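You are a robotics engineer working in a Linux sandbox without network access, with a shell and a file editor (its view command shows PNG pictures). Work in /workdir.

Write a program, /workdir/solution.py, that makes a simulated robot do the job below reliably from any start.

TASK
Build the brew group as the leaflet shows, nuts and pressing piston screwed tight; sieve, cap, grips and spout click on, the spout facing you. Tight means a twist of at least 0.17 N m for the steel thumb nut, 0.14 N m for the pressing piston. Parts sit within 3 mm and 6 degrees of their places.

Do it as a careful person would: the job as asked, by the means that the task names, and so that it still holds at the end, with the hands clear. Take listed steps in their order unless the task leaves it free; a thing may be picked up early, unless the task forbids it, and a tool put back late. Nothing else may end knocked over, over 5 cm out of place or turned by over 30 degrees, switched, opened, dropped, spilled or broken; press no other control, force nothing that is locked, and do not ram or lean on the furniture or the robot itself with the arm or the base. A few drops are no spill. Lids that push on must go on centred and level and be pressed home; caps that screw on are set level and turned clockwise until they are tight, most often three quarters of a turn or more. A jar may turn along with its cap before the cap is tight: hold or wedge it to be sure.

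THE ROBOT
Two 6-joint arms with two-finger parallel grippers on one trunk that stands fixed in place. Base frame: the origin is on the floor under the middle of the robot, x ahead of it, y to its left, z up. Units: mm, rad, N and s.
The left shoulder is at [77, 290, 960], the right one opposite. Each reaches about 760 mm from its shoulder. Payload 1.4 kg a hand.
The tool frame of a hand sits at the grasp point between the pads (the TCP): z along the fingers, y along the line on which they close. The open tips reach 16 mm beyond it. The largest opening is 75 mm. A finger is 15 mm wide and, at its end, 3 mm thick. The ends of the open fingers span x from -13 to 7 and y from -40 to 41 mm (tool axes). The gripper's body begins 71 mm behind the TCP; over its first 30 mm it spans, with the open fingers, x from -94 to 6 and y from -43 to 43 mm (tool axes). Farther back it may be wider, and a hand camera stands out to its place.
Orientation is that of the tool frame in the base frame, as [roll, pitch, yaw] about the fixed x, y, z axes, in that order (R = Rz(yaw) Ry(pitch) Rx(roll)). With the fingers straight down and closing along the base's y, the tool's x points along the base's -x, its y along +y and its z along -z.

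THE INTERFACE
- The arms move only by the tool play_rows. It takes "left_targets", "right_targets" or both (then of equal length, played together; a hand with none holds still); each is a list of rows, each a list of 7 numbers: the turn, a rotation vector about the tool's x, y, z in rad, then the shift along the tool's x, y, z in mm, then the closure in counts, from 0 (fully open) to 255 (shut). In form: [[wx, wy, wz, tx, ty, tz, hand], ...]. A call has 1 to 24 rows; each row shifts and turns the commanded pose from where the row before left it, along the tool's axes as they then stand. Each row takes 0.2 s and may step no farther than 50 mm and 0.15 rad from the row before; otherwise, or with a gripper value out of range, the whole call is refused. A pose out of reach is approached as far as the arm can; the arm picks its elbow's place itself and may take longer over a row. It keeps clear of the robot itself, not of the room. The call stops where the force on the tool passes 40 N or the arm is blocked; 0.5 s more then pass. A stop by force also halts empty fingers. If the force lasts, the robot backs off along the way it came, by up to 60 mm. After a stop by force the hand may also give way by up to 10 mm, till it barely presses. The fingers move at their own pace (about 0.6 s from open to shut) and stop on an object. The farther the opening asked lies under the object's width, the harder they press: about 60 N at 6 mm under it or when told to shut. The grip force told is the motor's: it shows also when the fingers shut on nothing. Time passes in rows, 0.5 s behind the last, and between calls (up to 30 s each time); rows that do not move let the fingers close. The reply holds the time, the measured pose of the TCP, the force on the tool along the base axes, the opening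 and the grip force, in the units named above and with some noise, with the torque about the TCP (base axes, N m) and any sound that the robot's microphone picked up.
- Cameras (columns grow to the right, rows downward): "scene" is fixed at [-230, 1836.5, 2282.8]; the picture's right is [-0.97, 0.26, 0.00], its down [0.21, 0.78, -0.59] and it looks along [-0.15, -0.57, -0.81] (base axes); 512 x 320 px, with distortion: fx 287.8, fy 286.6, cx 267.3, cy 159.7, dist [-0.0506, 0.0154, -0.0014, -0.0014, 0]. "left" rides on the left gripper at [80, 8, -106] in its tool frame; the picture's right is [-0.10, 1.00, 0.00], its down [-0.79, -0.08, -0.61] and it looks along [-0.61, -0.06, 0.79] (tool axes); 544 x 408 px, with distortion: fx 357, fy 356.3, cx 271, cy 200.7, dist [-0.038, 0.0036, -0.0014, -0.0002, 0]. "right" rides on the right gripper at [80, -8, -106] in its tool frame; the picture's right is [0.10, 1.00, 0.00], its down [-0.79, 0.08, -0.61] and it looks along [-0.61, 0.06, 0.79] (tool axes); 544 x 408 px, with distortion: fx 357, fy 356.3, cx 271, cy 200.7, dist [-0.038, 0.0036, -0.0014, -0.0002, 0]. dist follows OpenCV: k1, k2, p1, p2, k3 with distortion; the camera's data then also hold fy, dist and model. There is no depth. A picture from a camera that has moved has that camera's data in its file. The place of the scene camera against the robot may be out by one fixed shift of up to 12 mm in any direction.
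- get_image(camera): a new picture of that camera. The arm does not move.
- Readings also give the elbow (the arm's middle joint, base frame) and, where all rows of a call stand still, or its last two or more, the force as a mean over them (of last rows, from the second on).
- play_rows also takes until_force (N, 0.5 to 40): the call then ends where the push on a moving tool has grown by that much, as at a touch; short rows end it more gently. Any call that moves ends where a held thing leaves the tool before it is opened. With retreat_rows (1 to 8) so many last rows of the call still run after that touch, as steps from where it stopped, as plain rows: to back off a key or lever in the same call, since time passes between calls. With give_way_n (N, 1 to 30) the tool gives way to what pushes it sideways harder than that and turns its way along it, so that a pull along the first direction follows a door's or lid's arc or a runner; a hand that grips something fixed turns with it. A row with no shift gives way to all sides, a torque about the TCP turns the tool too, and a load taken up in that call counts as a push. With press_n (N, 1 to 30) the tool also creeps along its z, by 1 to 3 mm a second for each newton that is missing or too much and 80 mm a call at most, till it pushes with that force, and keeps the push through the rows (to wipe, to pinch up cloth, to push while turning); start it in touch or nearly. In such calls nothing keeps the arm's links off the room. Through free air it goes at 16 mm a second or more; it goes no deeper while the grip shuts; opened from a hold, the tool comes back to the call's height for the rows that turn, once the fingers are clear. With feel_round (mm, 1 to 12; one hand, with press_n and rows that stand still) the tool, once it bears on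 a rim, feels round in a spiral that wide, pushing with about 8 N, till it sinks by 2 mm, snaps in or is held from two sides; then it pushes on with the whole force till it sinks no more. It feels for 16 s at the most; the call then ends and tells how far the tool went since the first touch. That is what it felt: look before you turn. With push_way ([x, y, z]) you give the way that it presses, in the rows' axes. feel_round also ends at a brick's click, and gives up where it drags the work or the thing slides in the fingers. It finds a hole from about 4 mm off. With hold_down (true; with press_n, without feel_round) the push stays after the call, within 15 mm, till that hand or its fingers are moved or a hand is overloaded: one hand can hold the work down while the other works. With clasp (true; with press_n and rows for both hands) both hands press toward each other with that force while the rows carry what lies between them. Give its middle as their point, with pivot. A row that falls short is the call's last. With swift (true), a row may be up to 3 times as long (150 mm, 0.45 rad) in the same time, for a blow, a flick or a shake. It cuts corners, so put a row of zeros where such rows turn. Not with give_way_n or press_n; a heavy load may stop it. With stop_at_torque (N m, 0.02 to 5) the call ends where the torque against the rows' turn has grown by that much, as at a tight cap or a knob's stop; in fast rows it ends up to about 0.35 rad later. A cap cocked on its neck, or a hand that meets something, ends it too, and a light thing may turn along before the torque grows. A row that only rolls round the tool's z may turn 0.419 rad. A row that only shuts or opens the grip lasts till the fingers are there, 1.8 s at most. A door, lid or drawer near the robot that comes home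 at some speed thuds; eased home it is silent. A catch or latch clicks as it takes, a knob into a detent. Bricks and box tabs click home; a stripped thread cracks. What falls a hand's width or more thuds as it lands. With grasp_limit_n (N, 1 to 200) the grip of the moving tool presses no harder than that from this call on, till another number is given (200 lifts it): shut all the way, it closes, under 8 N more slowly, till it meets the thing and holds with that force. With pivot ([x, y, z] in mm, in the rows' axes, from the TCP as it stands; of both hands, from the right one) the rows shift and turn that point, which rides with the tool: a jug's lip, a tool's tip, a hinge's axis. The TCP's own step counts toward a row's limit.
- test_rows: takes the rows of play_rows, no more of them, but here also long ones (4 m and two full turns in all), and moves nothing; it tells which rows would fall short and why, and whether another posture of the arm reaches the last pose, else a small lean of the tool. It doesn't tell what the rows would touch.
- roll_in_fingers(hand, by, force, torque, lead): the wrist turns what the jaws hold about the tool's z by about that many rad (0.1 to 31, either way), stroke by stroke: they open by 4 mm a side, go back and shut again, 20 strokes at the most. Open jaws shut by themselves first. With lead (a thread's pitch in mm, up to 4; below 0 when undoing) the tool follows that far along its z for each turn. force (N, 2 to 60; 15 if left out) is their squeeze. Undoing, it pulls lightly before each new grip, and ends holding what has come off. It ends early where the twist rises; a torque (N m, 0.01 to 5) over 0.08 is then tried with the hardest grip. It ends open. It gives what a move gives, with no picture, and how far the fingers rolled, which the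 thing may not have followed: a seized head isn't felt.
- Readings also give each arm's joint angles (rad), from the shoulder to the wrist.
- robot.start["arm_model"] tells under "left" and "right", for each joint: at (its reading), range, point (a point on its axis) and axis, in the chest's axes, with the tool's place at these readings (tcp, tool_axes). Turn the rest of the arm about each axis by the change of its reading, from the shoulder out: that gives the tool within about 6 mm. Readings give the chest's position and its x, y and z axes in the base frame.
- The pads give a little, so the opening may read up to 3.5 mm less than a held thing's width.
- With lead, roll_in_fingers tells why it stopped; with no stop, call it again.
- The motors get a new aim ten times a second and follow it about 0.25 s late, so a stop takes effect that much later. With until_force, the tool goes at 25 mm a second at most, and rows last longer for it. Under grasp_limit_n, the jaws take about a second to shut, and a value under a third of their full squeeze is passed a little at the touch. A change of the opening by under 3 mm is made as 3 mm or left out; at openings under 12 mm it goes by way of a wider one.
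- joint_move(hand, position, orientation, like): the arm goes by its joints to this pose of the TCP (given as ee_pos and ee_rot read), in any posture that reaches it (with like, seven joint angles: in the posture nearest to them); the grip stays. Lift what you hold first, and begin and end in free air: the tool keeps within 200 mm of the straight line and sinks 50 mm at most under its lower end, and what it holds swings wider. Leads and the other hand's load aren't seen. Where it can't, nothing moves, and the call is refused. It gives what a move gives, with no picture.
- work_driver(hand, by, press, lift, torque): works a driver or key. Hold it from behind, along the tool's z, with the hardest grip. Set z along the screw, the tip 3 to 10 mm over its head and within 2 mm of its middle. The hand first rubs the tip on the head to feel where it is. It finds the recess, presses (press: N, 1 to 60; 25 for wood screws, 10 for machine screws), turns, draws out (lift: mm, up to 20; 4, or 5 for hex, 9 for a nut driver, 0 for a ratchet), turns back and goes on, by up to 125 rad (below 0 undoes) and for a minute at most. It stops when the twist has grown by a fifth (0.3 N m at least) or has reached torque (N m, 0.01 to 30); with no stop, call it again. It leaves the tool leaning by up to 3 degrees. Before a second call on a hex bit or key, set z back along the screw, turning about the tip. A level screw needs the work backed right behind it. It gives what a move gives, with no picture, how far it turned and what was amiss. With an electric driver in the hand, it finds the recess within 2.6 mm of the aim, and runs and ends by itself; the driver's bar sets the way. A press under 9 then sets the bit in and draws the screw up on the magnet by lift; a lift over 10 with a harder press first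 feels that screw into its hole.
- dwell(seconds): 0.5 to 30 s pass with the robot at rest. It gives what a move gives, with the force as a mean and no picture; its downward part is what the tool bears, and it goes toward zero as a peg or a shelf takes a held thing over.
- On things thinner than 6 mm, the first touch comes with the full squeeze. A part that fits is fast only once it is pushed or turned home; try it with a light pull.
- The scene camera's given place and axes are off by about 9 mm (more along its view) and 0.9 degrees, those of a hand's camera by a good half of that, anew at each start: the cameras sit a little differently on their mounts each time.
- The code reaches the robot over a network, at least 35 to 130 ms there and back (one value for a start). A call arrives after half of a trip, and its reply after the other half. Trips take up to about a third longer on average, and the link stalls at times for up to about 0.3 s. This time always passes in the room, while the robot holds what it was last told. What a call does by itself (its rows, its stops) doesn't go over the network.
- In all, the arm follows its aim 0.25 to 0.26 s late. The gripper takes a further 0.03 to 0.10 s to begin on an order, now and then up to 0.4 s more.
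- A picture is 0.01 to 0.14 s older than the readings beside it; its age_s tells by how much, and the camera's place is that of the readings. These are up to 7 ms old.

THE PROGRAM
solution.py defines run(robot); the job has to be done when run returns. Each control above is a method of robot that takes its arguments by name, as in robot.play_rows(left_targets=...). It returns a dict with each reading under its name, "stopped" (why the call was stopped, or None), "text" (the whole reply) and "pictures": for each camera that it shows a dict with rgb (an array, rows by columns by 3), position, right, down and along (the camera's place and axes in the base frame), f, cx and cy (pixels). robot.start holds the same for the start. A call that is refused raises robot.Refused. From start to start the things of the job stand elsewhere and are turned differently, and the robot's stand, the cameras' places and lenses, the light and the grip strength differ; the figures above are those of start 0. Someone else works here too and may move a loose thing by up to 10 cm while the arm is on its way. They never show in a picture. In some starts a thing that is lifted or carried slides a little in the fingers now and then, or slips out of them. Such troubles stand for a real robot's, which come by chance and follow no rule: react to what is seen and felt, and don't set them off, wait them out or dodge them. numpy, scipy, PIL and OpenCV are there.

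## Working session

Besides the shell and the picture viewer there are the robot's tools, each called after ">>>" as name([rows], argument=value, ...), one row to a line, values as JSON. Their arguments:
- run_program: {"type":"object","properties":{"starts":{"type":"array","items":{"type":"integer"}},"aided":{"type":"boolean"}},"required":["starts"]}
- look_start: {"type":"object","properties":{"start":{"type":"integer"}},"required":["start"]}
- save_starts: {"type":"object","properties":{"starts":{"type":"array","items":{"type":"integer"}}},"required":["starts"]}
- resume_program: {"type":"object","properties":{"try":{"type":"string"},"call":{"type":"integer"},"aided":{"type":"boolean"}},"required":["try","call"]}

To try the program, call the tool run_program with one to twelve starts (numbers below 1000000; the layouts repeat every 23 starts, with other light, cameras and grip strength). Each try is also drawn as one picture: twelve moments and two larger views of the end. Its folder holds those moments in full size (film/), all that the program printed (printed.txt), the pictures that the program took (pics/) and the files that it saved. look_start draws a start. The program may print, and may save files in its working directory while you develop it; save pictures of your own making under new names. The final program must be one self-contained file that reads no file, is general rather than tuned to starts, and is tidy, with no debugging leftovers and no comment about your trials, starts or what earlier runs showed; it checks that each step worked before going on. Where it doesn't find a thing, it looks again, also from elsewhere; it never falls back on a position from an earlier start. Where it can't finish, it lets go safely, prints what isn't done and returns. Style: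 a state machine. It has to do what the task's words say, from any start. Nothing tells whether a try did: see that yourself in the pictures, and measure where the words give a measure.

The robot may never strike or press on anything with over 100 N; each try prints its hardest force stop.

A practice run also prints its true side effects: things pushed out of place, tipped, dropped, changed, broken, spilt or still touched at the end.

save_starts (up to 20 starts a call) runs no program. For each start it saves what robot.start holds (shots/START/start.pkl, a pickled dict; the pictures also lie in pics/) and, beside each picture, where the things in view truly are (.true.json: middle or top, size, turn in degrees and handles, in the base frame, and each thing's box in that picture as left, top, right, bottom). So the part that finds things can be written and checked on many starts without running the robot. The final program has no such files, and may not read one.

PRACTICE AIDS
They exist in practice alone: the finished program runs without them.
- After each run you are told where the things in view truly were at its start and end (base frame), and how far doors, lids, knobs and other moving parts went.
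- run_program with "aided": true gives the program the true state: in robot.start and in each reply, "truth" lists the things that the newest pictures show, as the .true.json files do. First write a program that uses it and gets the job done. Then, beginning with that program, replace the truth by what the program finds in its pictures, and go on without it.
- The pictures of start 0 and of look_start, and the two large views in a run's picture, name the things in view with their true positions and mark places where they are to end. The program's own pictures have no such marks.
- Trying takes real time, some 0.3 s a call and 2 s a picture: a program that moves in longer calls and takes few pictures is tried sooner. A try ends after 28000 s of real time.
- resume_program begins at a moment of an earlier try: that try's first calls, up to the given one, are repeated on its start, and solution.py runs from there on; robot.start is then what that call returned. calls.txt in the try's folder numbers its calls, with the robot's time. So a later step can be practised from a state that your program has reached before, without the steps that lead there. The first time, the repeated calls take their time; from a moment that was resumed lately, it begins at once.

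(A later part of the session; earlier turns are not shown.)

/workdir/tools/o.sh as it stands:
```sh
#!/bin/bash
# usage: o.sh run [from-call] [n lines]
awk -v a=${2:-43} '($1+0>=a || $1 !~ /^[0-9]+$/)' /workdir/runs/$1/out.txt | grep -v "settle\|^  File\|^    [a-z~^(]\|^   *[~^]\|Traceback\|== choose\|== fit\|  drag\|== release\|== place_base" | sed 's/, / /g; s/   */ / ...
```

```bash
cd /workdir; cat src/n_job.py src/z_dev.py src/l_screw.py src/l_drag.py
```

```text
# ---------------------------------------------------------------- the job, as a state machine

SQUEEZE = {"piston ring": 10}
PATIENCE = 16  # how often a state may be entered for one step


class Job:
    """Each state is a method that gives the name of the next one."""

    def __init__(self, robot):
        self.worker, self.steps, self.state = Worker(robot), list(STEPS), "survey"
        self.thing, self.move, self.seat, self.side_views = None, None, None, []
        self.visits, self.faults = collections.Counter(), []

    def run(self):
        while self.state:
            trace_state(self)
            self.visits[self.state] += 1
            try:
                self.state = getattr(self, self.state)() if self.visits[self.state] <= PATIENCE else "finish"
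            except (Trouble, self.worker.body.robot.Refused) as trouble:
                print("Trouble: %s." % trouble)
                self.state = "survey" if self.state == "survey" else "recover"

    def survey(self):
        self.worker.take_stock(self.steps)
        return "choose"

    def search(self):
        self.worker.search(self.steps)
        return "choose"

    def stand(self, step):
        """Where the base is to stand for a step: near the robot, but at first with room for the pin in front of it."""
        middle = np.mean([board.T[1, 3] for board in self.worker.bench.boards])
        return standing(464 if step.kind in ("ejector piston", "locking pin") else 366, middle - np.clip(middle, -15, 15), TABLE, -np.pi / 2)

    def base_is_placed(self):
        stand = self.stand(self.steps[0])
        leeway = [30, 24, 12 * DEG] if stand[0, 3] > 400 else [16, 11, 3.5 * DEG]
        return (abs(offset(stand, self.worker.base.T)[[0, 1, 5]]) < leeway).all()

    def handling(self, thing, bold=False):
        step = next(step for step in self.steps[:1] + STEPS if step.kind == thing.kind)
        seat = self.stand(step) @ step.seat if self.state == "clear_way" else self.worker.seat_of(step)
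        return Handling(self.worker.arms, self.worker.bench, thing, step, seat, bold)

    def lane(self, points):
        """How far points are from the way of the base to its last stand."""
        corners = [T[:2, 3] for T in (self.worker.base.T, self.stand(self.steps[0]), self.stand(self.steps[-1]))]
        line = np.linspace(corners[:2], corners[1:], 8).reshape(-1, 2)
        return np.linalg.norm(points[..., None, :2] - line, axis=-1).min(-1)

    def clear_way(self):
        worker = self.worker
        for thing in worker.loose:
            cloud = thing.cloud
            if (self.lane(cloud) < np.where(worker.bench.ground(cloud) > TABLE, 0, 145)).any():
                if not worker.inspect(thing):
                    continue
                allowed = self.lane(PLAN) > 190 + thing.solid.radius
                if move := self.handling(thing).to_bench(allowed) or self.handling(thing, True).to_bench(allowed):
                    if worker.take(thing, move):
                        worker.put_down(move)
                    return "clear_way"
        return "place_base"

    def place_base(self):
        self.worker.look_at_base()
        if self.base_is_placed():
            return "choose"
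        self.worker.drag_base(self.stand(self.steps[0]))
        return "place_base"

    def choose(self):
        if not self.steps:
            return "finish"
        if len(self.worker.built) < 3 and not self.base_is_placed():
            return "clear_way"
        parts = [thing for thing in self.worker.loose if thing.kind == self.steps[0].kind]
        if not parts:
            return "search"
        self.thing = min(parts, key=lambda thing: np.linalg.norm(thing.middle - self.worker.base.middle))
        return "fetch"

    def fetch(self):
        worker, thing = self.worker, self.thing
        racked = any(np.linalg.norm((T - thing.T)[:3, 3]) < 5 for T in worker.bench.racked(thing.kind))
        if (self.visits["fetch"] > 1 or not racked) and not worker.inspect(thing):
            return "search"
        handling = self.handling(thing)
        direct = self.move = handling.to_seat()
        if direct is None or direct.cost > 3:
            detour = handling.to_bench() or self.handling(thing, True).to_bench()
            if direct is None or detour and detour.cost + 1 < direct.cost:
                self.move = detour
        trace_move(self.move, self.move is direct)
        if self.move is None:
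            raise Trouble("the %s cannot be picked up" % thing.kind)
        if not worker.take(thing, self.move):
            return "fetch"
        if self.move is direct:
            self.side_views = []
            return "present"
        worker.put_down(self.move)
        return "fetch"

    def present(self):
        self.seat = self.worker.present(self.move.arm, self.steps[0], self.move.goal, self.side_views)
        return "insert"

    def insert(self):
        worker, step, arm = self.worker, self.steps[0], self.move.arm
        if worker.insert(arm, step, self.seat):
            return "release"
        worker.withdraw(arm, step, self.seat)
        return "present" if self.visits["insert"] % 3 else "recover"

    def release(self):
        worker, step, arm = self.worker, self.steps[0], self.move.arm
        height = worker.short_of(arm, self.seat) if step.thread else 0
        worker.built[self.thing] = step
        if step.thread:
            worker.run_on(arm)
        worker.let_go(arm, self.move.grasp.width + 2 * LET_GO, 22)
        self.thing.T = worker.seat_of(step) @ shift(z=height) @ self.move.goal
        return "check"

    def check(self):
        """Looks at the part just placed; from elsewhere too, if it does not seem to sit right."""
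        worker, step, thing = self.worker, self.steps[0], self.thing
        due = thing.T
        for elsewhere in (False, True):
            thing.T = due
            shots = worker.fresh_views(thing) if elsewhere else [worker.body.look(arm) for arm in worker.arms]
            score, twist = worker.misfit(thing, shots)
            if score > 0.25 and np.linalg.norm(twist[:2]) < 2.5 and twist[2] < step.thread + 2.2 and np.linalg.norm(twist[3:]) < 5 * DEG:
                return "screw" if step.torque else "done"
        if score > 0.3:
            return "regrip" if self.visits["regrip"] < 3 else self.put_up_with("does not sit right")
        del worker.built[thing]
        return "search"

    def regrip(self):
        """Takes a part again that is in its seat but not home."""
        worker, arm, thing = self.worker, self.move.arm, self.thing
        hold = self.move._replace(grasp=self.move.grasp._replace(T=inv(arm.in_hand)), opening=self.move.grasp.width + 2 * LET_GO)
        tool = thing.T @ hold.grasp.T
        worker.travel(arm, arm.joints_for(shift(z=22) @ tool), hold.opening)
        if not worker.close_on(thing, hold, tool):
            return "check"
        del worker.built[thing]
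        return "insert"

    def screw(self):
        worker, step = self.worker, self.steps[0]
        tight = worker.screw(self.thing, step)
        score, twist = worker.misfit(self.thing, [worker.body.look(arm) for arm in worker.arms if not worker.parked(arm)])
        if score < 0.25 or np.linalg.norm(twist[:2]) > 4:
            return "check"
        if tight and twist[2] < 2.5:
            return "done"
        return "screw" if self.visits["screw"] < 8 else self.put_up_with("is not tight")

    def put_up_with(self, fault):
        self.faults.append("The %s %s." % (self.thing.kind, fault))
        return "done"

    def done(self):
        self.steps.pop(0)
        self.thing, self.seat = None, None
        self.visits.clear()
        return "choose"

    def recover(self):
        """Frees both hands, and finds the base again."""
        worker = self.worker
        for arm in worker.arms:
            worker.body.rest(arm)
            if arm.held and self.seat is not None and worker.short_of(arm, self.seat) < self.steps[0].depth + 5:
                worker.withdraw(arm, self.steps[0], self.seat)
            elif not arm.held and arm.closure == 255:
                worker.let_go(arm, arm.width + 10, 25)
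        worker.look_at_base()
        for arm in worker.arms:
            if arm.held:
                arm.held.T = arm.tool @ arm.in_hand
                worker.put_down(self.handling(arm.held).to_bench() or self.handling(arm.held).anyhow())
        return "check" if self.thing in worker.built else "choose"

    def finish(self):
        """Lays down what is still held, takes the hands clear and tells what is not done."""
        worker = self.worker
        for arm in 2 * worker.arms if worker.bench else ():
            with contextlib.suppress(Trouble, worker.body.robot.Refused):
                if arm.held:
                    worker.put_down(self.handling(arm.held).anyhow())
                worker.park(arm)
        self.faults += ["The %s is not fitted." % step.kind for step in self.steps]
        print("\n".join(self.faults) or "The brew group is built.")


# development hooks (stripped by the build)
import pickle, sys, time, os, json, traceback
VERBOSE = 1
np.set_printoptions(legacy='1.25')
class DEV: limit = 1500; calls = 0; truth = []; pics = 0; stop = None; time = 0; seen = collections.Counter(); most = 4; skip = True; peek = True
def trace(*a, level=1):
    if level <= VERBOSE: print('%4d' % DEV.calls, *[np.round(x, 2 if np.abs(x).max() < 1 else 1).tolist() if isinstance(x, (np.ndarray, float, np.floating)) or isinstance(x, list) and x and isinstance(x[0], np.ndarray) else x for x in a], flush=True)
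def trace_call(arm, r):
    extra = [l for l in r['text'].split('\n') if l and not l.startswith(('left_', 'right_', 'time', 'chest', 'left joints', 'right joints'))]
    if extra or r['stopped']: trace('   !', arm.hand, r['time'], r['stopped'], str(extra)[:330])
def trace_motion(arm, r, aims):
    with open('motion.pkl', 'ab') as f: pickle.dump((DEV.calls, arm.hand, arm.q, arm.aim, np.array(aims), read_joints(arm.hand, r), bool(arm.held), [x.name for x in traceback.extract_stack()[-7:-2]], r[arm.hand + '_contact_force'], r[arm.hand + '_ft_torque'], r[arm.hand + '_gripper_width']), f)
def true_of(kind, middle):
    c = [t for t in DEV.truth if KIND.get(t['name'], t['name']) == kind]
    if not c: return 'no truth'
    t = min(c, key=lambda t: np.linalg.norm(middle - t['centre'])); return f"off {(middle - t['centre']).round(1).tolist()} true yaw {t['yaw']} tilt {t['tilt']}"
def true_in(base, thing):
    b = [t for t in DEV.truth if t['name'] == 'brew group base'][0]; c = [t for t in DEV.truth if KIND.get(t['name'], t['name']) == thing.kind]
    if not c: return 'no truth'
    t = min(c, key=lambda t: np.linalg.norm(thing.middle - t['centre']))
    return f"mine {apply(inv(base.T), thing.middle).round(1).tolist()} true {apply(inv(standing(*b['centre'][:2], 740, b['yaw'] * DEG)), t['centre']).round(1).tolist()} tilt {t['tilt']} z {t['foot_top_z']}"
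def trace_thing(kind, score, T, shots=()):
    if T is None: return trace('  found', kind, 'NONE')
    th = Thing(kind, T); trace('  found', kind, score, th.middle.round(), 'yaw', round(yaw_of(T) / DEG), 'lean', round(lean_of(kind, T) / DEG), true_of(kind, th.middle))
    if shots: it = th.shown(); trace_views([s.view([it]) for s in shots], it)
def trace_views(views, item):
    try: sheet([overlay(v, crop=item, pad=45, size=420, text=str(DEV.calls)) for v in views], len(views), 'v%04d.jpg' % DEV.calls)
    except Exception as e: trace('no overlay', e)
def trace_move(m, direct):
    trace('  plan', 'NONE' if m is None else f"{'seat' if direct else 'bench'} {m.cost:.1f} {m.arm.hand} pick{angle_between(m.pick[:3,2],-Z)/DEG:.0f} put{angle_between((m.goal@m.grasp.T)[:3,2],-Z)/DEG:.0f} w{m.grasp.width:.0f}+{m.opening-m.grasp.width:.0f} {m.goal[:3,3].round()}")
class Halt(BaseException): pass
def trace_state(job):
    if job.state == 'choose' and hasattr(job, 'after_survey'): job.steps = job.after_survey; del job.after_survey
    b = job.worker.body; robot, reading = b.robot, b.reading; b.robot = None; b.reading = {k: v for k, v in reading.items() if k != 'pictures'}; b.sounds = ''
    blob = pickle.dumps(job); b.robot = robot
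    import zlib; open('ck%04d.pkl' % DEV.calls, 'wb').write(zlib.compress(blob, 1))
    DEV.seen[job.state, len(job.steps)] += 1
    if DEV.skip and job.state == 'choose' and job.visits['insert'] >= 3: trace('SKIP'); job.done()
    if DEV.stop and DEV.stop(job) or DEV.seen[job.state, len(job.steps)] > (12 if job.state in ('place_base', 'screw') else 2 if job.state in ('recover', 'search') else DEV.most): raise Halt()
class Counted:
    def __init__(self, robot): self._r = robot
    def __getattr__(self, name):
        f = getattr(self._r, name)
        if not callable(f) or name == 'Refused': return f
        def call(**kw):
            if time.time() - DEV.t0 > DEV.limit: raise Halt()
            r = f(**kw); DEV.calls += 1; DEV.time = r.get('time', DEV.time)
            if name == 'get_image':
                DEV.pics += 1; new = r.get('truth') or []
                for t in new:
                    old = [o for o in DEV.truth if o['name'] == t['name'] and not any(o is n for n in new)]
                    twin = t['name'] in ('long spring', 'side frame', 'steel thumb nut', 'release grip')
                    DEV.truth = [o for o in DEV.truth if not (any(o is x for x in old) and (not twin or np.linalg.norm(np.subtract(o['centre'], t['centre'])) < 25))] + [t]
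            return r
        return call
def dev_run(robot, stop=None, hook=None, steps=None):
    sys.stdout = open('out.txt', 'w', buffering=1); DEV.t0 = time.time(); DEV.stop = stop
    import types, zlib; m = sys.modules.setdefault(Job.__module__, types.ModuleType('x'))
    for k, v in list(globals().items()):
        if isinstance(v, type) and not hasattr(m, k): setattr(m, k, v)
    Thing.__getstate__ = lambda s: {k: v for k, v in s.__dict__.items() if k != 'solid'}
    Thing.__setstate__ = lambda s, d: s.__dict__.update(d, solid=SOLIDS[d['kind']])
    if robot.start.get('time', 1) > 0:
        run, call = open('/workdir/resume.txt').read().split(); DEV.calls = int(call)
        job = pickle.loads(zlib.decompress(open('/workdir/runs/%s/ck%04d.pkl' % (run, DEV.calls), 'rb').read())); job.worker.body.robot = Counted(robot)
        for a in job.worker.arms: a.__dict__.setdefault('bias', np.zeros(6))
        job.worker.built = {t: min((s for s in STEPS if s.kind == o.kind), key=lambda s: np.abs(s.seat - o.seat).sum()) for t, o in job.worker.built.items()}
        if steps: job.steps = steps(int(os.getcwd().split('start')[-1]))
        job.steps = [min((s for s in STEPS if s.kind == o.kind), key=lambda s: np.abs(s.seat - o.seat).sum()) for o in job.steps]
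    else:
        job = Job(Counted(robot))
        if steps: job.after_survey = steps(int(os.getcwd().split('start')[-1]))
    try: (hook or Job.run)(job)
    except Halt: pass
    except Exception: traceback.print_exc(file=sys.stdout)
# ---------------------------------------------------------------- sweeps for screwing

SCREW_PLAY = 12.0  # how much wider than the part the fingers are as they swing back
SCREW_TIPS = {"thumb nut": 8.5, "pressing piston": 47.0}  # how high over its seat the fingertips stay


def widest_sweep(arms, bench, thing, seat):
    """The arm and the tool poses, in clockwise order, for the longest strokes that can screw a part down."""
    best, tips = (0, None, None), np.r_[thing.T[:2, 3], max(seat[2, 3], thing.T[2, 3] - 5) + SCREW_TIPS[thing.kind]]
    for arm, pitch in itertools.product(arms, (0, 6, 12, 20)):
        space, run = Space(arm, bench, thing), []
        for heading in range(150, -151, -15):
            tool = hand_pose(tips, heading * DEG, pitch * DEG) @ shift(1, 0, -TIP - 0.1 * pitch)
            postures = arm.rough_joints(np.array([tool, shift(z=24) @ tool]))
            free = leeway(postures[0]) > 0.1 and leeway(postures[1], 0.48) > 0.03
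            run = run + [tool] if free and space.clearance(postures[0], HOLDS[thing.kind][0][2] + SCREW_PLAY) > 1 else []
            if len(run) > 2:
                travel = np.ptp(arm.rough_joints(np.array(run[-10:]))[:, :5], axis=0).sum()
                best = max(best, (len(run[-10:]) - pitch / 8 - travel, arm, run[-10:]), key=first)
    trace('  sweep', best[0], best[1] and best[1].hand, best[2] and len(best[2]), best[2] and angle_between(best[2][0][:3, 2], -Z) / DEG)
    return best[1:]


def turning(arm, sweep, weight):
    """Aims that take the hand through a sweep while it bears down with a weight."""
    path = [arm.joints_for(T) for T in (*sweep, sweep[-1])]
    weights = np.r_[weight / 2, np.full(len(sweep) - 1, weight), 0]
    return [aim + arm.pushing(q, -weight * Z) for aim, q, weight in zip(arm.lead(path), path, weights)]


def swinging_back(arm, sweep):
    return arm.lead([arm.joints_for(shift(z=1.5) @ T) for T in (*sweep[::-1], sweep[0])])


# ---------------------------------------------------------------- sliding the base by its rods

FRICTION_ARM = 68.0  # the mean lever of the friction under the base
BASE_RIM = np.array([(x, y, 0) for x in np.linspace(-92, 92, 9) for y in np.linspace(-62, 62, 7) if abs(x) == 92 or abs(y) == 62])


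def dragged(T, side, pull):
    """Where the base comes to when one of its rods is pulled a straight way."""
    for _ in range(4):
        turned = side * ROD_X * (pull @ T[:3, 1]) / (ROD_X ** 2 + FRICTION_ARM ** 2)
        T = pose(pull / 4) @ T @ shift(side * ROD_X) @ turn(Z, turned / 4) @ shift(-side * ROD_X)
    return T


def base_error(T, goal, room):
    twist = offset(goal, T)
    crowding = (16 - on_plan(room, apply(T, BASE_RIM))).clip(0)
    return np.linalg.norm(twist * [1, 1, 0, 0, 0, 130]) + 0.3 * crowding.max() ** 2 + 0.5 * crowding.sum()


def pulls(T, goal, side, room, count=2):
    """A few pulls at one rod that bring the base nearer to its goal, and the poses after each."""
    found = []
    for _ in range(count):
        options = [length * np.array([np.cos(a), np.sin(a), 0]) for length in (42, 28, 17, 9, 4) for a in np.arange(0, 360, 15) * DEG]
        pull = min(options, key=lambda pull: base_error(dragged(T, side, pull), goal, room))
        if not found or base_error(dragged(T, side, pull), goal, room) < base_error(T, goal, room) - 3:
            T = dragged(T, side, pull)
            found.append((pull, T))
    return found


def rod_grasp(arms, bench, base, side, way):
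    """The cost, arm and tool pose for holding a rod all along some pulls."""
    start, spaces, moved = base.T, [], np.zeros(3)
    for pull, T in [(0, start)] + way:
        base.T, moved = T, moved + pull
        spaces.append((pose(moved), {arm: Space(arm, bench) for arm in arms}))
    base.T = start
    options = list(itertools.product((62, 72, 84), range(-90, 91, 15), (35, 45, 55)))
    tools = np.array([hand_pose(apply(start, (side * ROD_X, 0, z)), heading * DEG, pitch * DEG) @ shift(3, 0, -5) for z, heading, pitch in options])
    costs = np.concatenate([strain(arm, tools, [moved, 30 * Z]) + np.array(options)[:, 0] / 30 for arm in arms])

    def surcharge(k):
        arm, tool = arms[k // len(tools)], tools[k % len(tools)]
        gap = min(tightness(space[arm], move @ tool, -LIFT * tool[:3, 2], 36) for move, space in spaces)
        return 0.15 * max(12 - gap, 0) if gap > 3 else np.inf

    cost, k = cheapest(costs, surcharge, most=120)
    return None if k is None else (cost, arms[k // len(tools)], tools[k % len(tools)])
```

```bash
cd /workdir; tools/o.sh 025_start16 0 220
```

```text
 0 == survey ejector piston cpu 1 wall 0 pics 0 t 0 rss 111
 42 found head plate 0.61 [651.0 -150.0 753.0] yaw 83 lean 17 off [2.2 0.2 -2.3] true yaw -97.0 tilt 17
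 42 found cylinder 0.61 [480.0 204.0 770.0] yaw 92 lean 0 off [1.6 0.7 -0.2] true yaw -88.0 tilt 0
 42 found side frame 0.82 [582.0 298.0 801.0] yaw 91 lean 0 off [1.6 1.5 -0.1] true yaw -88.0 tilt 0
 42 found side frame 0.82 [585.0 207.0 801.0] yaw 92 lean 0 off [1.8 -0.2 -0.2] true yaw -88.0 tilt 0
 42 found pressing piston 0.52 [476.0 -379.0 778.0] yaw -6 lean 0 off [1.6 -0.6 -0.2] true yaw -163.0 tilt 0
 42 found ejector piston 0.53 [367.0 190.0 770.0] yaw 1 lean 0 off [1.2 0.7 0.5] true yaw -61.0 tilt 0
 42 found sieve 0.79 [384.0 371.0 758.0] yaw 2 lean 0 off [0.7 1.5 0.5] true yaw -88.0 tilt 0
 42 found spring 0.95 [476.0 300.0 777.0] yaw 2 lean 0 off [0.8 1.6 -0.0] true yaw -88.0 tilt 0
 42 found spring 0.93 [474.0 359.0 777.0] yaw 2 lean 0 off [1.1 1.4 -0.0] true yaw -88.0 tilt 0
 42 found locking pin 0.69 [398.0 236.0 755.0] yaw -91 lean 90 off [1.0 -0.1 -0.1] true yaw -88.0 tilt 0
 42 found piston ring 0.83 [386.0 301.0 758.0] yaw 2 lean 0 off [0.8 0.2 0.0] true yaw -88.0 tilt 0
 42 found thumb nut 0.7 [488.0 -194.0 755.0] yaw -7 lean 0 off [1.6 -0.3 0.4] true yaw -39.0 tilt 0
 42 found thumb nut 0.69 [534.0 -182.0 755.0] yaw 3 lean 0 off [1.8 -0.2 0.4] true yaw 15.0 tilt 0
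 42 found cap 0.7 [336.0 -209.0 752.0] yaw -5 lean 0 off [1.5 -0.3 -0.1] true yaw -6.0 tilt 0
 42 found grip 0.68 [381.0 -205.0 755.0] yaw 1 lean 0 off [1.6 -0.3 0.3] true yaw 1.0 tilt 0
 42 found grip 0.63 [352.0 -284.0 755.0] yaw 1 lean 1 off [1.2 -0.3 0.5] true yaw 1.0 tilt 0
 42 found spout 0.61 [658.0 -289.0 746.0] yaw 105 lean 31 off [2.6 -0.7 -2.6] true yaw 106.0 tilt 28
 42 found plunger 0.74 [396.0 -145.0 762.0] yaw -14 lean 0 off [1.6 -0.6 -0.7] true yaw 57.0 tilt 0
 69 found head plate 0.61 [650.0 -151.0 754.0] yaw 83 lean 17 off [1.1 -0.8 -0.8] true yaw -97.0 tilt 17
 69 found cylinder 0.67 [479.0 204.0 770.0] yaw 92 lean 0 off [1.2 1.0 -0.0] true yaw -88.0 tilt 0
 69 found side frame 0.79 [582.0 297.0 801.0] yaw 91 lean 0 off [2.3 1.3 -0.1] true yaw -88.0 tilt 0
 69 found side frame 0.77 [585.0 207.0 801.0] yaw 92 lean 0 off [1.5 -0.0 -0.1] true yaw -88.0 tilt 0
 69 found pressing piston 0.46 [476.0 -379.0 778.0] yaw 3 lean 0 off [1.9 -1.1 -0.2] true yaw -163.0 tilt 0
 69 found ejector piston 0.56 [367.0 189.0 770.0] yaw 6 lean 0 off [1.5 0.3 0.4] true yaw -61.0 tilt 0
 69 found sieve 0.79 [384.0 372.0 758.0] yaw 2 lean 0 off [1.2 1.7 0.3] true yaw -88.0 tilt 0
 69 found spring 0.95 [477.0 299.0 777.0] yaw 2 lean 0 off [1.9 1.2 -0.0] true yaw -88.0 tilt 0
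 69 found spring 0.82 [475.0 360.0 777.0] yaw 2 lean 0 off [1.7 1.6 0.0] true yaw -88.0 tilt 0
 69 found locking pin 0.73 [398.0 236.0 755.0] yaw -90 lean 90 off [0.9 0.5 -0.1] true yaw -88.0 tilt 0
 69 found piston ring 0.85 [386.0 301.0 758.0] yaw 2 lean 0 off [1.1 0.4 -0.1] true yaw -88.0 tilt 0
 69 found thumb nut 0.59 [487.0 -195.0 755.0] yaw -6 lean 0 off [1.4 -0.5 0.5] true yaw -39.0 tilt 0
 69 found thumb nut 0.23 [531.0 -183.0 759.0] yaw -50 lean 46 off [-0.7 -0.6 3.9] true yaw 15.0 tilt 0
 69 found cap 0.67 [336.0 -209.0 752.0] yaw -10 lean 2 off [1.6 0.1 0.2] true yaw -6.0 tilt 0
 69 found grip 0.63 [381.0 -205.0 755.0] yaw 2 lean 0 off [2.1 0.3 0.3] true yaw 1.0 tilt 0
 69 found grip 0.64 [353.0 -284.0 755.0] yaw 1 lean 0 off [2.1 0.2 0.1] true yaw 1.0 tilt 0
 69 found spout 0.64 [657.0 -290.0 749.0] yaw 105 lean 30 off [1.6 -1.6 -0.5] true yaw 106.0 tilt 28
 69 found plunger 0.76 [396.0 -144.0 762.0] yaw -6 lean 0 off [1.7 0.0 -0.6] true yaw 57.0 tilt 0
 69 == clear_way ejector piston cpu 70 wall 321 pics 28 t 163 rss 342
 73 found plunger 0.76 [395.0 -145.0 763.0] yaw -2 lean 0 off [1.1 -1.0 -0.2] true yaw 57.0 tilt 0
 75 take plunger right 0.71 [-0.84 0.32 -0.33]
 79 shut 10.5 11.8 1.6 [-0.81 -0.99 0.98 -0.09 -0.03 -0.2]
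 84 == clear_way ejector piston cpu 72 wall 390 pics 31 t 224 rss 344
 86 found base 0.6 [491.0 -8.0 810.0] yaw -73 lean 0 off [1.8 -0.4 -0.3] true yaw -73.0 tilt 0
 94 found base 0.6 [467.0 -7.0 810.0] yaw -84 lean 0 off [0.9 -0.1 -0.3] true yaw -84.0 tilt 0
 94 == fetch ejector piston cpu 74 wall 423 pics 33 t 244 rss 344
 100 found ejector piston 0.53 [367.0 189.0 770.0] yaw 3 lean 0 off [1.5 -0.4 0.4] true yaw -61.0 tilt 0
 100 plan seat 1.4 left pick20 put20 w30+20 [0. 0. 0.]
 102 take ejector piston left 0.67 [-1.0 1.1 -0.0]
 107 shut 28.3 29.5 1.7 [0.0 -1.6 0.8 -0.3 -0.3 0.6]
 108 == present ejector piston cpu 80 wall 474 pics 36 t 276 rss 344
 113 scores [0.64 0.4] hand [0.6 -0.1 1.0 -0.0 -0.8 0.0] shift [[0.14 0.2 -0.2] [0.14 -0.2 0.52]] mine [-2.0 1.1 70.7] true [-2.0 0.2 71.0] tilt 1 z [789.0 834.0]
 113 == insert ejector piston cpu 82 wall 497 pics 38 t 286 rss 344
 116 over 0.49 [0.0 0.0] [3.3 -2.4 10.1 -1.5 -0.8 0.2]
 117 peck [1.3 -0.1 1.5 -0.9 -0.1 0.3]
 119 over 0.23 [-0.09 -0.2] [1.4 -1.3 5.6 -1.3 -0.2 0.2]
 120 peck [0.6 -0.4 1.6 -1.0 0.2 0.3]
 120 over 0.22 [0.04 -0.23] [0.6 -0.4 1.6 -1.0 0.2 0.3]
 121 peck [0.4 -0.4 1.4 -0.9 0.3 0.2]
 122 stir [1.5 -3.4 1.2 -1.4 0.1 0.1]
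 124 over 0.56 [0.35 0.16] [2.2 -2.0 8.8 -1.1 -0.0 0.2]
 125 peck [0.97 -0.48 0.73 -0.57 0.49 0.26]
 128 over 0.63 [0.37 0.68] [1.8 -0.1 2.9 -0.6 0.2 0.3]
 129 peck [2.2 0.0 -0.3 -0.3 0.4 0.3]
 134 over 0.6 [-0.34 0.53] [2.8 -2.2 9.7 -0.7 0.6 0.3]
 135 peck [1.1 -0.0 0.4 0.0 1.3 0.3]
 136 stir [1.1 0.5 -15.6 0.6 1.9 0.4]
 137 slid [0.62 0.45 -0.08 -0.02 -0.02 -0.02]
 139 == check ejector piston cpu 82 wall 593 pics 38 t 338 rss 344
 141 misfit ejector piston 0.64 [-1.3 0.0 -0.3 0.3 0.5 0.4] mine [-1.1 -0.1 37.2] true [0.0 0.0 38.0] tilt 0 z [756.0 801.0]
 141 == done ejector piston cpu 83 wall 596 pics 40 t 338 rss 344
 141 == fetch locking pin cpu 83 wall 596 pics 40 t 338 rss 344
 146 found locking pin 0.72 [398.0 236.0 755.0] yaw -88 lean 90 off [0.9 0.1 -0.1] true yaw -88.0 tilt 0
 146 plan seat 2.3 left pick42 put48 w14+20 [0. 0. 0.]
 149 take locking pin left 0.79 [-0.86 0.75 -0.36]
 155 shut 12.2 13.9 0.19 [4.0 0.8 1.0 -0.8 0.7 0.2]
 156 == present locking pin cpu 85 wall 642 pics 43 t 370 rss 344
 161 scores [0.56 0.33 0.52] hand [0.8 -1.4 -0.8 1.0 -0.9 0.1] shift [[0.25 0.09 -1.0] [-0.43 -0.2 -0.96]] mine [6.0 -48.3 29.3] true [7.0 -48.0 31.0] tilt 3 z [763.0 778.0]
 161 == insert locking pin cpu 87 wall 665 pics 45 t 380 rss 344
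 162 over 0.54 [0.0 0.0] [2.0 5.3 5.5 0.6 -0.3 0.1]
 163 peck [0.7 1.1 -0.5 -0.9 -0.9 0.8]
 164 stir [1.4 1.1 -0.9 -1.1 -1.0 0.7]
 170 over 0.39 [-0.09 0.03] [5.2 9.3 10.8 1.6 0.1 -0.5]
 171 peck [2.4 0.2 -0.8 -1.5 -1.2 0.9]
 172 stir [1.8 -0.3 -5.4 -2.4 -1.6 1.4]
 173 slid [0.84 0.43 -0.04 0.39 0.2 -0.21]
 175 == check locking pin cpu 87 wall 732 pics 45 t 410 rss 344
 177 misfit locking pin 0.53 [-0.3 0.8 1.1 1.7 -0.3 -0.3] mine [5.5 -14.1 26.2] true [5.7 -12.7 28.0] tilt 2 z [760.0 775.0]
 177 == done locking pin cpu 88 wall 736 pics 47 t 410 rss 344
 177 == clear_way piston ring cpu 89 wall 737 pics 47 t 410 rss 344
 180 found base 0.59 [468.0 -9.0 810.0] yaw -84 lean 0 off [2.2 -1.5 -0.3] true yaw -84.0 tilt 0
 190 found base 0.58 [422.0 -19.0 810.0] yaw -109 lean 0 off [1.8 1.3 -0.3] true yaw -109.0 tilt 0
 200 found base 0.61 [385.0 7.0 810.0] yaw -87 lean 0 off [1.9 -1.4 -0.3] true yaw -87.0 tilt 0
 209 found base 0.55 [375.0 5.0 810.0] yaw -91 lean 0 off [1.3 1.2 -0.2] true yaw -91.0 tilt 0
 209 == fetch piston ring cpu 97 wall 885 pics 51 t 495 rss 344
 209 plan bench 1.9 left pick0 put20 w39+20 [508. 0. 746.]
 212 take piston ring left 0.73 [-0.0 0.22 0.12]
 218 shut 37.8 39 2.3 [-1.0 -1.0 3.4 0.2 0.4 0.4]
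 219 ! left 522.8 stopped in row 5 (left hand): the held thing left the tool; the commanded pose is now the measured one ['stopped in row 5 (left hand): the held thing left the tool; the commanded pos
Trouble: the piston ring slipped from the fingers.
 221 == recover piston ring cpu 105 wall 933 pics 52 t 527 rss 344
 227 found base 0.62 [375.0 3.0 810.0] yaw -92 lean 0 off [1.2 -1.1 -0.2] true yaw -91.0 tilt 0
 227 == fetch piston ring cpu 106 wall 946 pics 53 t 536 rss 344
 232 found piston ring NONE
 234 found piston ring NONE
 236 found piston ring NONE
 239 found piston ring NONE
 239 == search piston ring cpu 107 wall 988 pics 58 t 565 rss 344
 277 found sieve 0.83 [383.0 371.0 758.0] yaw 2 lean 0 off [1.5 1.5 0.1] true yaw -88.0 tilt 0
 277 found piston ring 0.66 [393.0 301.0 756.0] yaw -3 lean 22 off [0.8 1.6 -0.9] true yaw -87.0 tilt 20
 277 == fetch piston ring cpu 112 wall 1135 pics 76 t 632 rss 344
 281 found piston ring 0.52 [392.0 301.0 756.0] yaw -3 lean 26 off [0.4 1.7 -0.7] true yaw -87.0 tilt 20
 281 plan bench 2.7 left pick16 put20 w39+20 [508. 0. 743.]
 283 take piston ring left 0.59 [-0.67 -0.37 0.21]
 289 shut 24.1 39 6.6 [-3.0 -1.3 13.4 1.1 -0.4 0.7]
 291 == fetch piston ring cpu 119 wall 1214 pics 79 t 668 rss 344
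 295 found piston ring 0.72 [392.0 288.0 757.0] yaw 3 lean 20 off [1.4 0.9 -0.2] true yaw -112.0 tilt 20
 295 plan seat 3.2 left pick20 put40 w39+20 [0. 0. 0.]
 297 take piston ring left 0.8 [0.04 0.43 0.93]
 300 shut 37.4 39 1.3 [0.98 0.04 0.83 0.14 0.05 0.1]
 301 ! left 692.5 stopped in row 5 (left hand): the held thing left the tool; the commanded pose is now the measured one ['stopped in row 5 (left hand): the held thing left the tool; the commanded pos
Trouble: the piston ring slipped from the fingers.
 302 == recover piston ring cpu 126 wall 1274 pics 82 t 693 rss 344
 309 found base 0.63 [375.0 4.0 810.0] yaw -92 lean 0 off [1.1 -0.4 -0.2] true yaw -91.0 tilt 0
```

```bash
cd /workdir; tools/o.sh 025_start4 70 220 | grep -v "found base\|== done"; echo ------; tools/o.sh 025_start10 70 220 | grep -v "found base\|== done"
```

```text
 70 found head plate 0.55 [585.0 -82.0 761.0] yaw -2 lean 11 off [2.5 -0.7 0.2] true yaw 178.0 tilt 11
 74 take head plate left 0.72 [0.9 3.9 -1.5]
 80 shut 55.2 57.5 2.1 [0.2 -1.7 1.3 -0.1 -0.3 0.4]
 86 == clear_way ejector piston cpu 122 wall 553 pics 31 t 240 rss 275
 91 found grip 0.73 [342.0 -75.0 755.0] yaw 37 lean 2 off [1.6 0.3 0.2] true yaw -144.0 tilt 0
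 95 take grip right 0.72 [0.81 -0.17 0.17]
 100 shut 29.4 30 1.3 [-0.85 0.35 0.91 0.59 -0.22 -0.42]
 105 == clear_way ejector piston cpu 124 wall 621 pics 34 t 284 rss 276
 143 == fetch ejector piston cpu 131 wall 784 pics 39 t 379 rss 276
 147 found ejector piston 0.6 [336.0 258.0 770.0] yaw 5 lean 0 off [-0.5 0.3 0.2] true yaw 15.0 tilt 0
 147 plan seat 1.5 left pick20 put20 w30+20 [0. 0. 0.]
 149 take ejector piston left 0.6 [-0.5 0.24 -0.16]
 152 shut 28.3 29.5 1.1 [-1.8 -0.0 0.0 0.0 -0.3 0.3]
 153 == present ejector piston cpu 136 wall 828 pics 42 t 403 rss 276
 158 scores [0.58 0.33] hand [0.6 -8.2 1.7 -7.9 -1.0 -0.1] shift [[0.54 -0.58 -0.75] [-0.15 0.01 0.73]] mine [6.6 0.4 68.2] true [7.0 0.9 69.0] tilt 9 z [783.0 834.0]
 161 scores [0.57 0.36] hand [0.27 -0.73 0.01 -0.88 -0.41 -0.03] shift [[-0.1 0.1 -1.4] [0.1 -0.2 0.5]] mine [1.1 -0.6 67.2] true [2.0 -0.0 68.0] tilt 2 z [785.0 831.0]
 161 == insert ejector piston cpu 140 wall 863 pics 46 t 417 rss 276
 165 over 0.28 [0.0 0.0] [2.1 -1.4 5.9 -1.7 -0.3 0.4]
 166 peck [0.4 -0.5 0.6 -1.3 0.3 0.3]
 169 over 0.39 [0.28 -0.08] [0.3 -0.3 1.1 -1.3 0.4 0.4]
 170 peck [-0.2 -0.1 0.5 -1.2 0.4 0.3]
 174 over 0.37 [-0.27 0.06] [0.3 -0.5 1.1 -1.4 0.3 0.4]
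 175 peck [-0.2 -0.3 0.8 -1.2 0.4 0.3]
 176 stir [-0.3 -1.9 0.6 -1.5 0.4 0.2]
 179 over 0.14 [0.33 0.44] [0.9 0.1 2.0 -1.1 0.1 0.3]
 180 peck [1.5 0.2 0.8 -1.0 0.0 0.3]
 181 over 0.57 [-0.74 0.69] [-0.7 0.3 1.8 -1.0 0.4 0.3]
 182 peck [-1.6 0.5 0.9 -0.8 0.6 0.2]
 185 over 0.7 [-0.2 1.2] [0.4 1.2 2.9 -0.7 0.0 0.3]
 186 peck [-0.1 1.5 -4.7 -0.4 0.4 0.2]
 187 slid [-0.9 1.5 -0.2 -0.2 0.3 0.3]
 189 == check ejector piston cpu 140 wall 964 pics 46 t 472 rss 276
 191 misfit ejector piston 0.52 [-1.8 -0.4 -0.2 0.3 1.5 0.4] mine [-1.2 -0.5 37.3] true [0.0 0.0 38.0] tilt 0 z [756.0 801.0]
 191 == fetch locking pin cpu 142 wall 969 pics 48 t 472 rss 276
 195 found locking pin 0.73 [380.0 346.0 754.0] yaw -92 lean 90 off [-0.8 0.5 -0.7] true yaw -92.0 tilt 0
 195 plan seat 2.3 left pick42 put48 w14+20 [0. 0. 0.]
 198 take locking pin left 0.75 [0.63 -0.04 -0.68]
 203 shut 19.3 13.9 1.0 [-0.2 1.1 -0.1 0.0 0.6 -0.1]
 207 shut 19.3 13.9 0.87 [0.76 0.23 0.09 0.18 0.81 -0.18]
 210 shut 12.3 13.9 0.23 [1.4 0.0 2.1 0.5 0.6 -0.2]
 211 == present locking pin cpu 144 wall 1057 pics 51 t 513 rss 276
 216 scores [0.56 0.34 0.41] hand [0.4 -1.6 -0.6 0.6 -0.4 -0.2] shift [[0.5 -0.1 -1.6] [-1.0 -0.2 -1.2]] mine [8.2 -49.6 26.7] true [9.1 -49.2 28.0] tilt 2 z [761.0 776.0]
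 216 == insert locking pin cpu 145 wall 1089 pics 53 t 524 rss 276
 220 over 0.46 [0.0 -0.0] [-2.3 7.1 9.5 1.4 -0.0 -0.3]
 221 peck [-0.1 1.0 2.2 -0.8 -1.1 -0.6]
 222 stir [2.5 -0.0 -0.7 -1.2 -1.7 -0.5]
 223 over 0.55 [0.21 0.14] [2.0 5.8 6.0 0.8 -0.9 -0.7]
 224 peck [0.9 0.1 -0.3 -1.1 -1.6 -0.2]
 225 stir [1.7 0.2 -3.2 -1.8 -2.0 -0.2]
 226 slid [0.6 1.2 0.4 0.5 -0.1 -0.5]
 228 == check locking pin cpu 146 wall 1161 pics 53 t 553 rss 276
 230 misfit locking pin 0.53 [0.4 1.2 0.3 2.3 -0.7 -0.2] mine [6.0 -13.3 26.3] true [6.8 -13.1 28.0] tilt 2 z [760.0 775.0]
 230 == clear_way piston ring cpu 147 wall 1167 pics 55 t 553 rss 276
 262 == fetch piston ring cpu 156 wall 1355 pics 59 t 640 rss 276
 262 plan seat 1.7 left pick20 put20 w39+20 [0. 0. 0.]
 265 take piston ring left 0.74 [0.38 0.59 -0.11]
 271 shut 37.5 39 0.59 [1.4 1.0 2.1 -0.2 0.6 -0.3]
 272 ! left 664.4 stopped in row 5 (left hand): the held thing left the tool; the commanded pose is now the measured one ['stopped in row 5 (left hand): the held thing left the tool; the commanded pos
Trouble: the piston ring slipped from the fingers.
 273 == recover piston ring cpu 159 wall 1398 pics 60 t 665 rss 276
 279 == fetch piston ring cpu 160 wall 1414 pics 61 t 675 rss 276
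 283 found piston ring 0.62 [376.0 410.0 759.0] yaw -1 lean 0 off [-1.2 0.0 0.7] true yaw -91.0 tilt 8
 286 found piston ring 0.61 [376.0 410.0 759.0] yaw 4 lean 0 off [-1.1 -0.2 0.7] true yaw -91.0 tilt 8
 286 plan seat 1.8 left pick20 put20 w39+20 [0. 0. 0.]
 288 take piston ring left 0.42 [-2.4 -0.1 0.1]
 292 shut 37.5 39 0.54 [0.32 0.55 -0.14 0.33 0.17 -0.08]
 293 ! left 710.2 stopped in row 4 (left hand): the held thing left the tool; the commanded pose is now the measured one ['stopped in row 4 (left hand): the held thing left the tool; the commanded pos
Trouble: the piston ring slipped from the fingers.
 294 == recover piston ring cpu 165 wall 1469 pics 65 t 711 rss 276
 300 == fetch piston ring cpu 165 wall 1483 pics 66 t 721 rss 276
 304 found piston ring 0.57 [373.0 412.0 758.0] yaw -2 lean 2 off [-2.2 3.3 -0.1] true yaw -91.0 tilt 0
 307 found piston ring 0.67 [373.0 411.0 758.0] yaw -2 lean 3 off [-1.9 2.4 0.0] true yaw -91.0 tilt 0
 307 plan seat 1.7 left pick18 put20 w39+20 [0. 0. 0.]
 310 take piston ring left 0.68 [0.6 -0.5 -1.1]
 314 shut 37.8 39 1.3 [0.4 -1.4 -0.1 0.1 -0.0 0.0]
 315 ! left 757.6 stopped in row 4 (left hand): the held thing left the tool; the commanded pose is now the measured one ['stopped in row 4 (left hand): the held thing left the tool; the commanded pos
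Trouble: the piston ring slipped from the fingers.
 316 == recover piston ring cpu 169 wall 1540 pics 70 t 758 rss 276
------
 70 found locking pin 0.76 [662.0 147.0 747.0] yaw -77 lean 90 off [1.6 0.5 -0.2] true yaw -77.0 tilt 0
 73 take locking pin left 0.73 [-3.2 0.9 1.3]
 79 shut 12.3 13.9 1.7 [1.1 1.8 -0.1 0.1 -0.0 0.2]
 84 == clear_way ejector piston cpu 69 wall 430 pics 31 t 224 rss 344
 124 == fetch ejector piston cpu 75 wall 589 pics 36 t 332 rss 344
 128 found ejector piston 0.65 [392.0 219.0 771.0] yaw 1 lean 1 off [1.4 1.2 1.2] true yaw -112.0 tilt 0
 128 plan seat 1.4 left pick19 put20 w30+20 [0. 0. 0.]
 130 take ejector piston left 0.64 [-0.94 -0.02 -0.09]
 133 shut 28.3 29.5 0.9 [-0.8 0.47 0.29 0.03 0.11 0.51]
 134 == present ejector piston cpu 77 wall 620 pics 39 t 351 rss 344
 139 scores [0.67 0.31] hand [-0.4 -1.7 -0.5 -0.6 0.3 -0.1] shift [[0.84 -0.11 0.51] [0.12 -0.96 -0.48]] mine [2.6 1.0 65.2] true [3.0 0.8 66.0] tilt 2 z [782.0 829.0]
 139 == insert ejector piston cpu 79 wall 643 pics 41 t 361 rss 344
 142 over 0.16 [0.0 0.0] [1.1 -0.7 3.8 -0.2 0.0 0.0]
 143 peck [0.57 0.28 0.65 0.05 0.3 0.08]
 146 over 0.6 [-0.09 -0.2] [1.6 -1.7 4.5 -0.4 -0.1 0.0]
 147 peck [1.5 -0.8 1.6 -0.3 0.1 0.1]
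 149 over 0.55 [0.04 -0.23] [0.8 -1.2 2.0 -0.3 0.1 0.0]
 150 peck [0.8 -1.1 1.6 -0.2 0.1 0.0]
 151 stir [6.1 -5.0 1.9 -0.7 -1.1 -0.1]
 155 over 0.65 [0.35 0.16] [0.5 0.6 1.0 0.5 -0.2 -0.1]
 156 peck [0.34 0.25 0.63 0.52 -0.17 -0.08]
 159 ! left 397.7 stopped in row 4 (left hand): the held thing left the tool; the commanded pose is now the measured one ['stopped in row 4 (left hand): the held thing left the tool; the commanded pos
Trouble: the ejector piston slipped from the fingers.
 160 == recover ejector piston cpu 79 wall 713 pics 41 t 398 rss 344
 166 == fetch ejector piston cpu 80 wall 726 pics 42 t 408 rss 344
 172 found ejector piston NONE
 174 found ejector piston 0.11 [451.0 -144.0 774.0] yaw 177 lean 90 off [-25.8 -135.9 -21.8] true yaw 173.0 tilt 43
 176 found ejector piston 0.11 [451.0 -144.0 774.0] yaw 177 lean 90 off [-25.8 -135.9 -21.8] true yaw 173.0 tilt 43
 179 found ejector piston 0.11 [451.0 -144.0 774.0] yaw 177 lean 90 off [-25.8 -135.9 -21.8] true yaw 173.0 tilt 43
 179 == search ejector piston cpu 91 wall 794 pics 47 t 449 rss 344
 217 found ejector piston 0.32 [356.0 362.0 765.0] yaw -143 lean 126 off [-120.7 370.3 -31.3] true yaw 173.0 tilt 43
 217 found sieve 0.28 [453.0 296.0 762.0] yaw -68 lean 91 off [103.6 -70.6 4.1] true yaw -83.0 tilt 0
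 217 found locking pin 0.68 [435.0 452.0 747.0] yaw -58 lean 90 off [2.6 2.1 -0.1] true yaw -58.0 tilt 0
 217 found piston ring 0.82 [359.0 299.0 758.0] yaw 7 lean 0 off [2.0 1.1 -0.1] true yaw -83.0 tilt 0
 217 == fetch ejector piston cpu 112 wall 910 pics 65 t 517 rss 344
 221 found ejector piston 0.2 [353.0 371.0 766.0] yaw -152 lean 47 off [-123.9 379.5 -30.1] true yaw 173.0 tilt 43
 224 found ejector piston 0.31 [478.0 276.0 767.0] yaw -64 lean 90 off [1.3 283.7 -29.2] true yaw 173.0 tilt 43
 227 found ejector piston 0.27 [352.0 368.0 768.0] yaw 172 lean 174 off [-124.8 376.3 -28.0] true yaw 173.0 tilt 43
 229 found ejector piston 0.16 [442.0 366.0 769.0] yaw -5 lean 4 off [-35.4 374.1 -27.0] true yaw 173.0 tilt 43
 229 == search ejector piston cpu 150 wall 1043 pics 70 t 588 rss 344
Trouble: the right arm was held up.
 255 == recover ejector piston cpu 151 wall 1144 pics 82 t 645 rss 344
```

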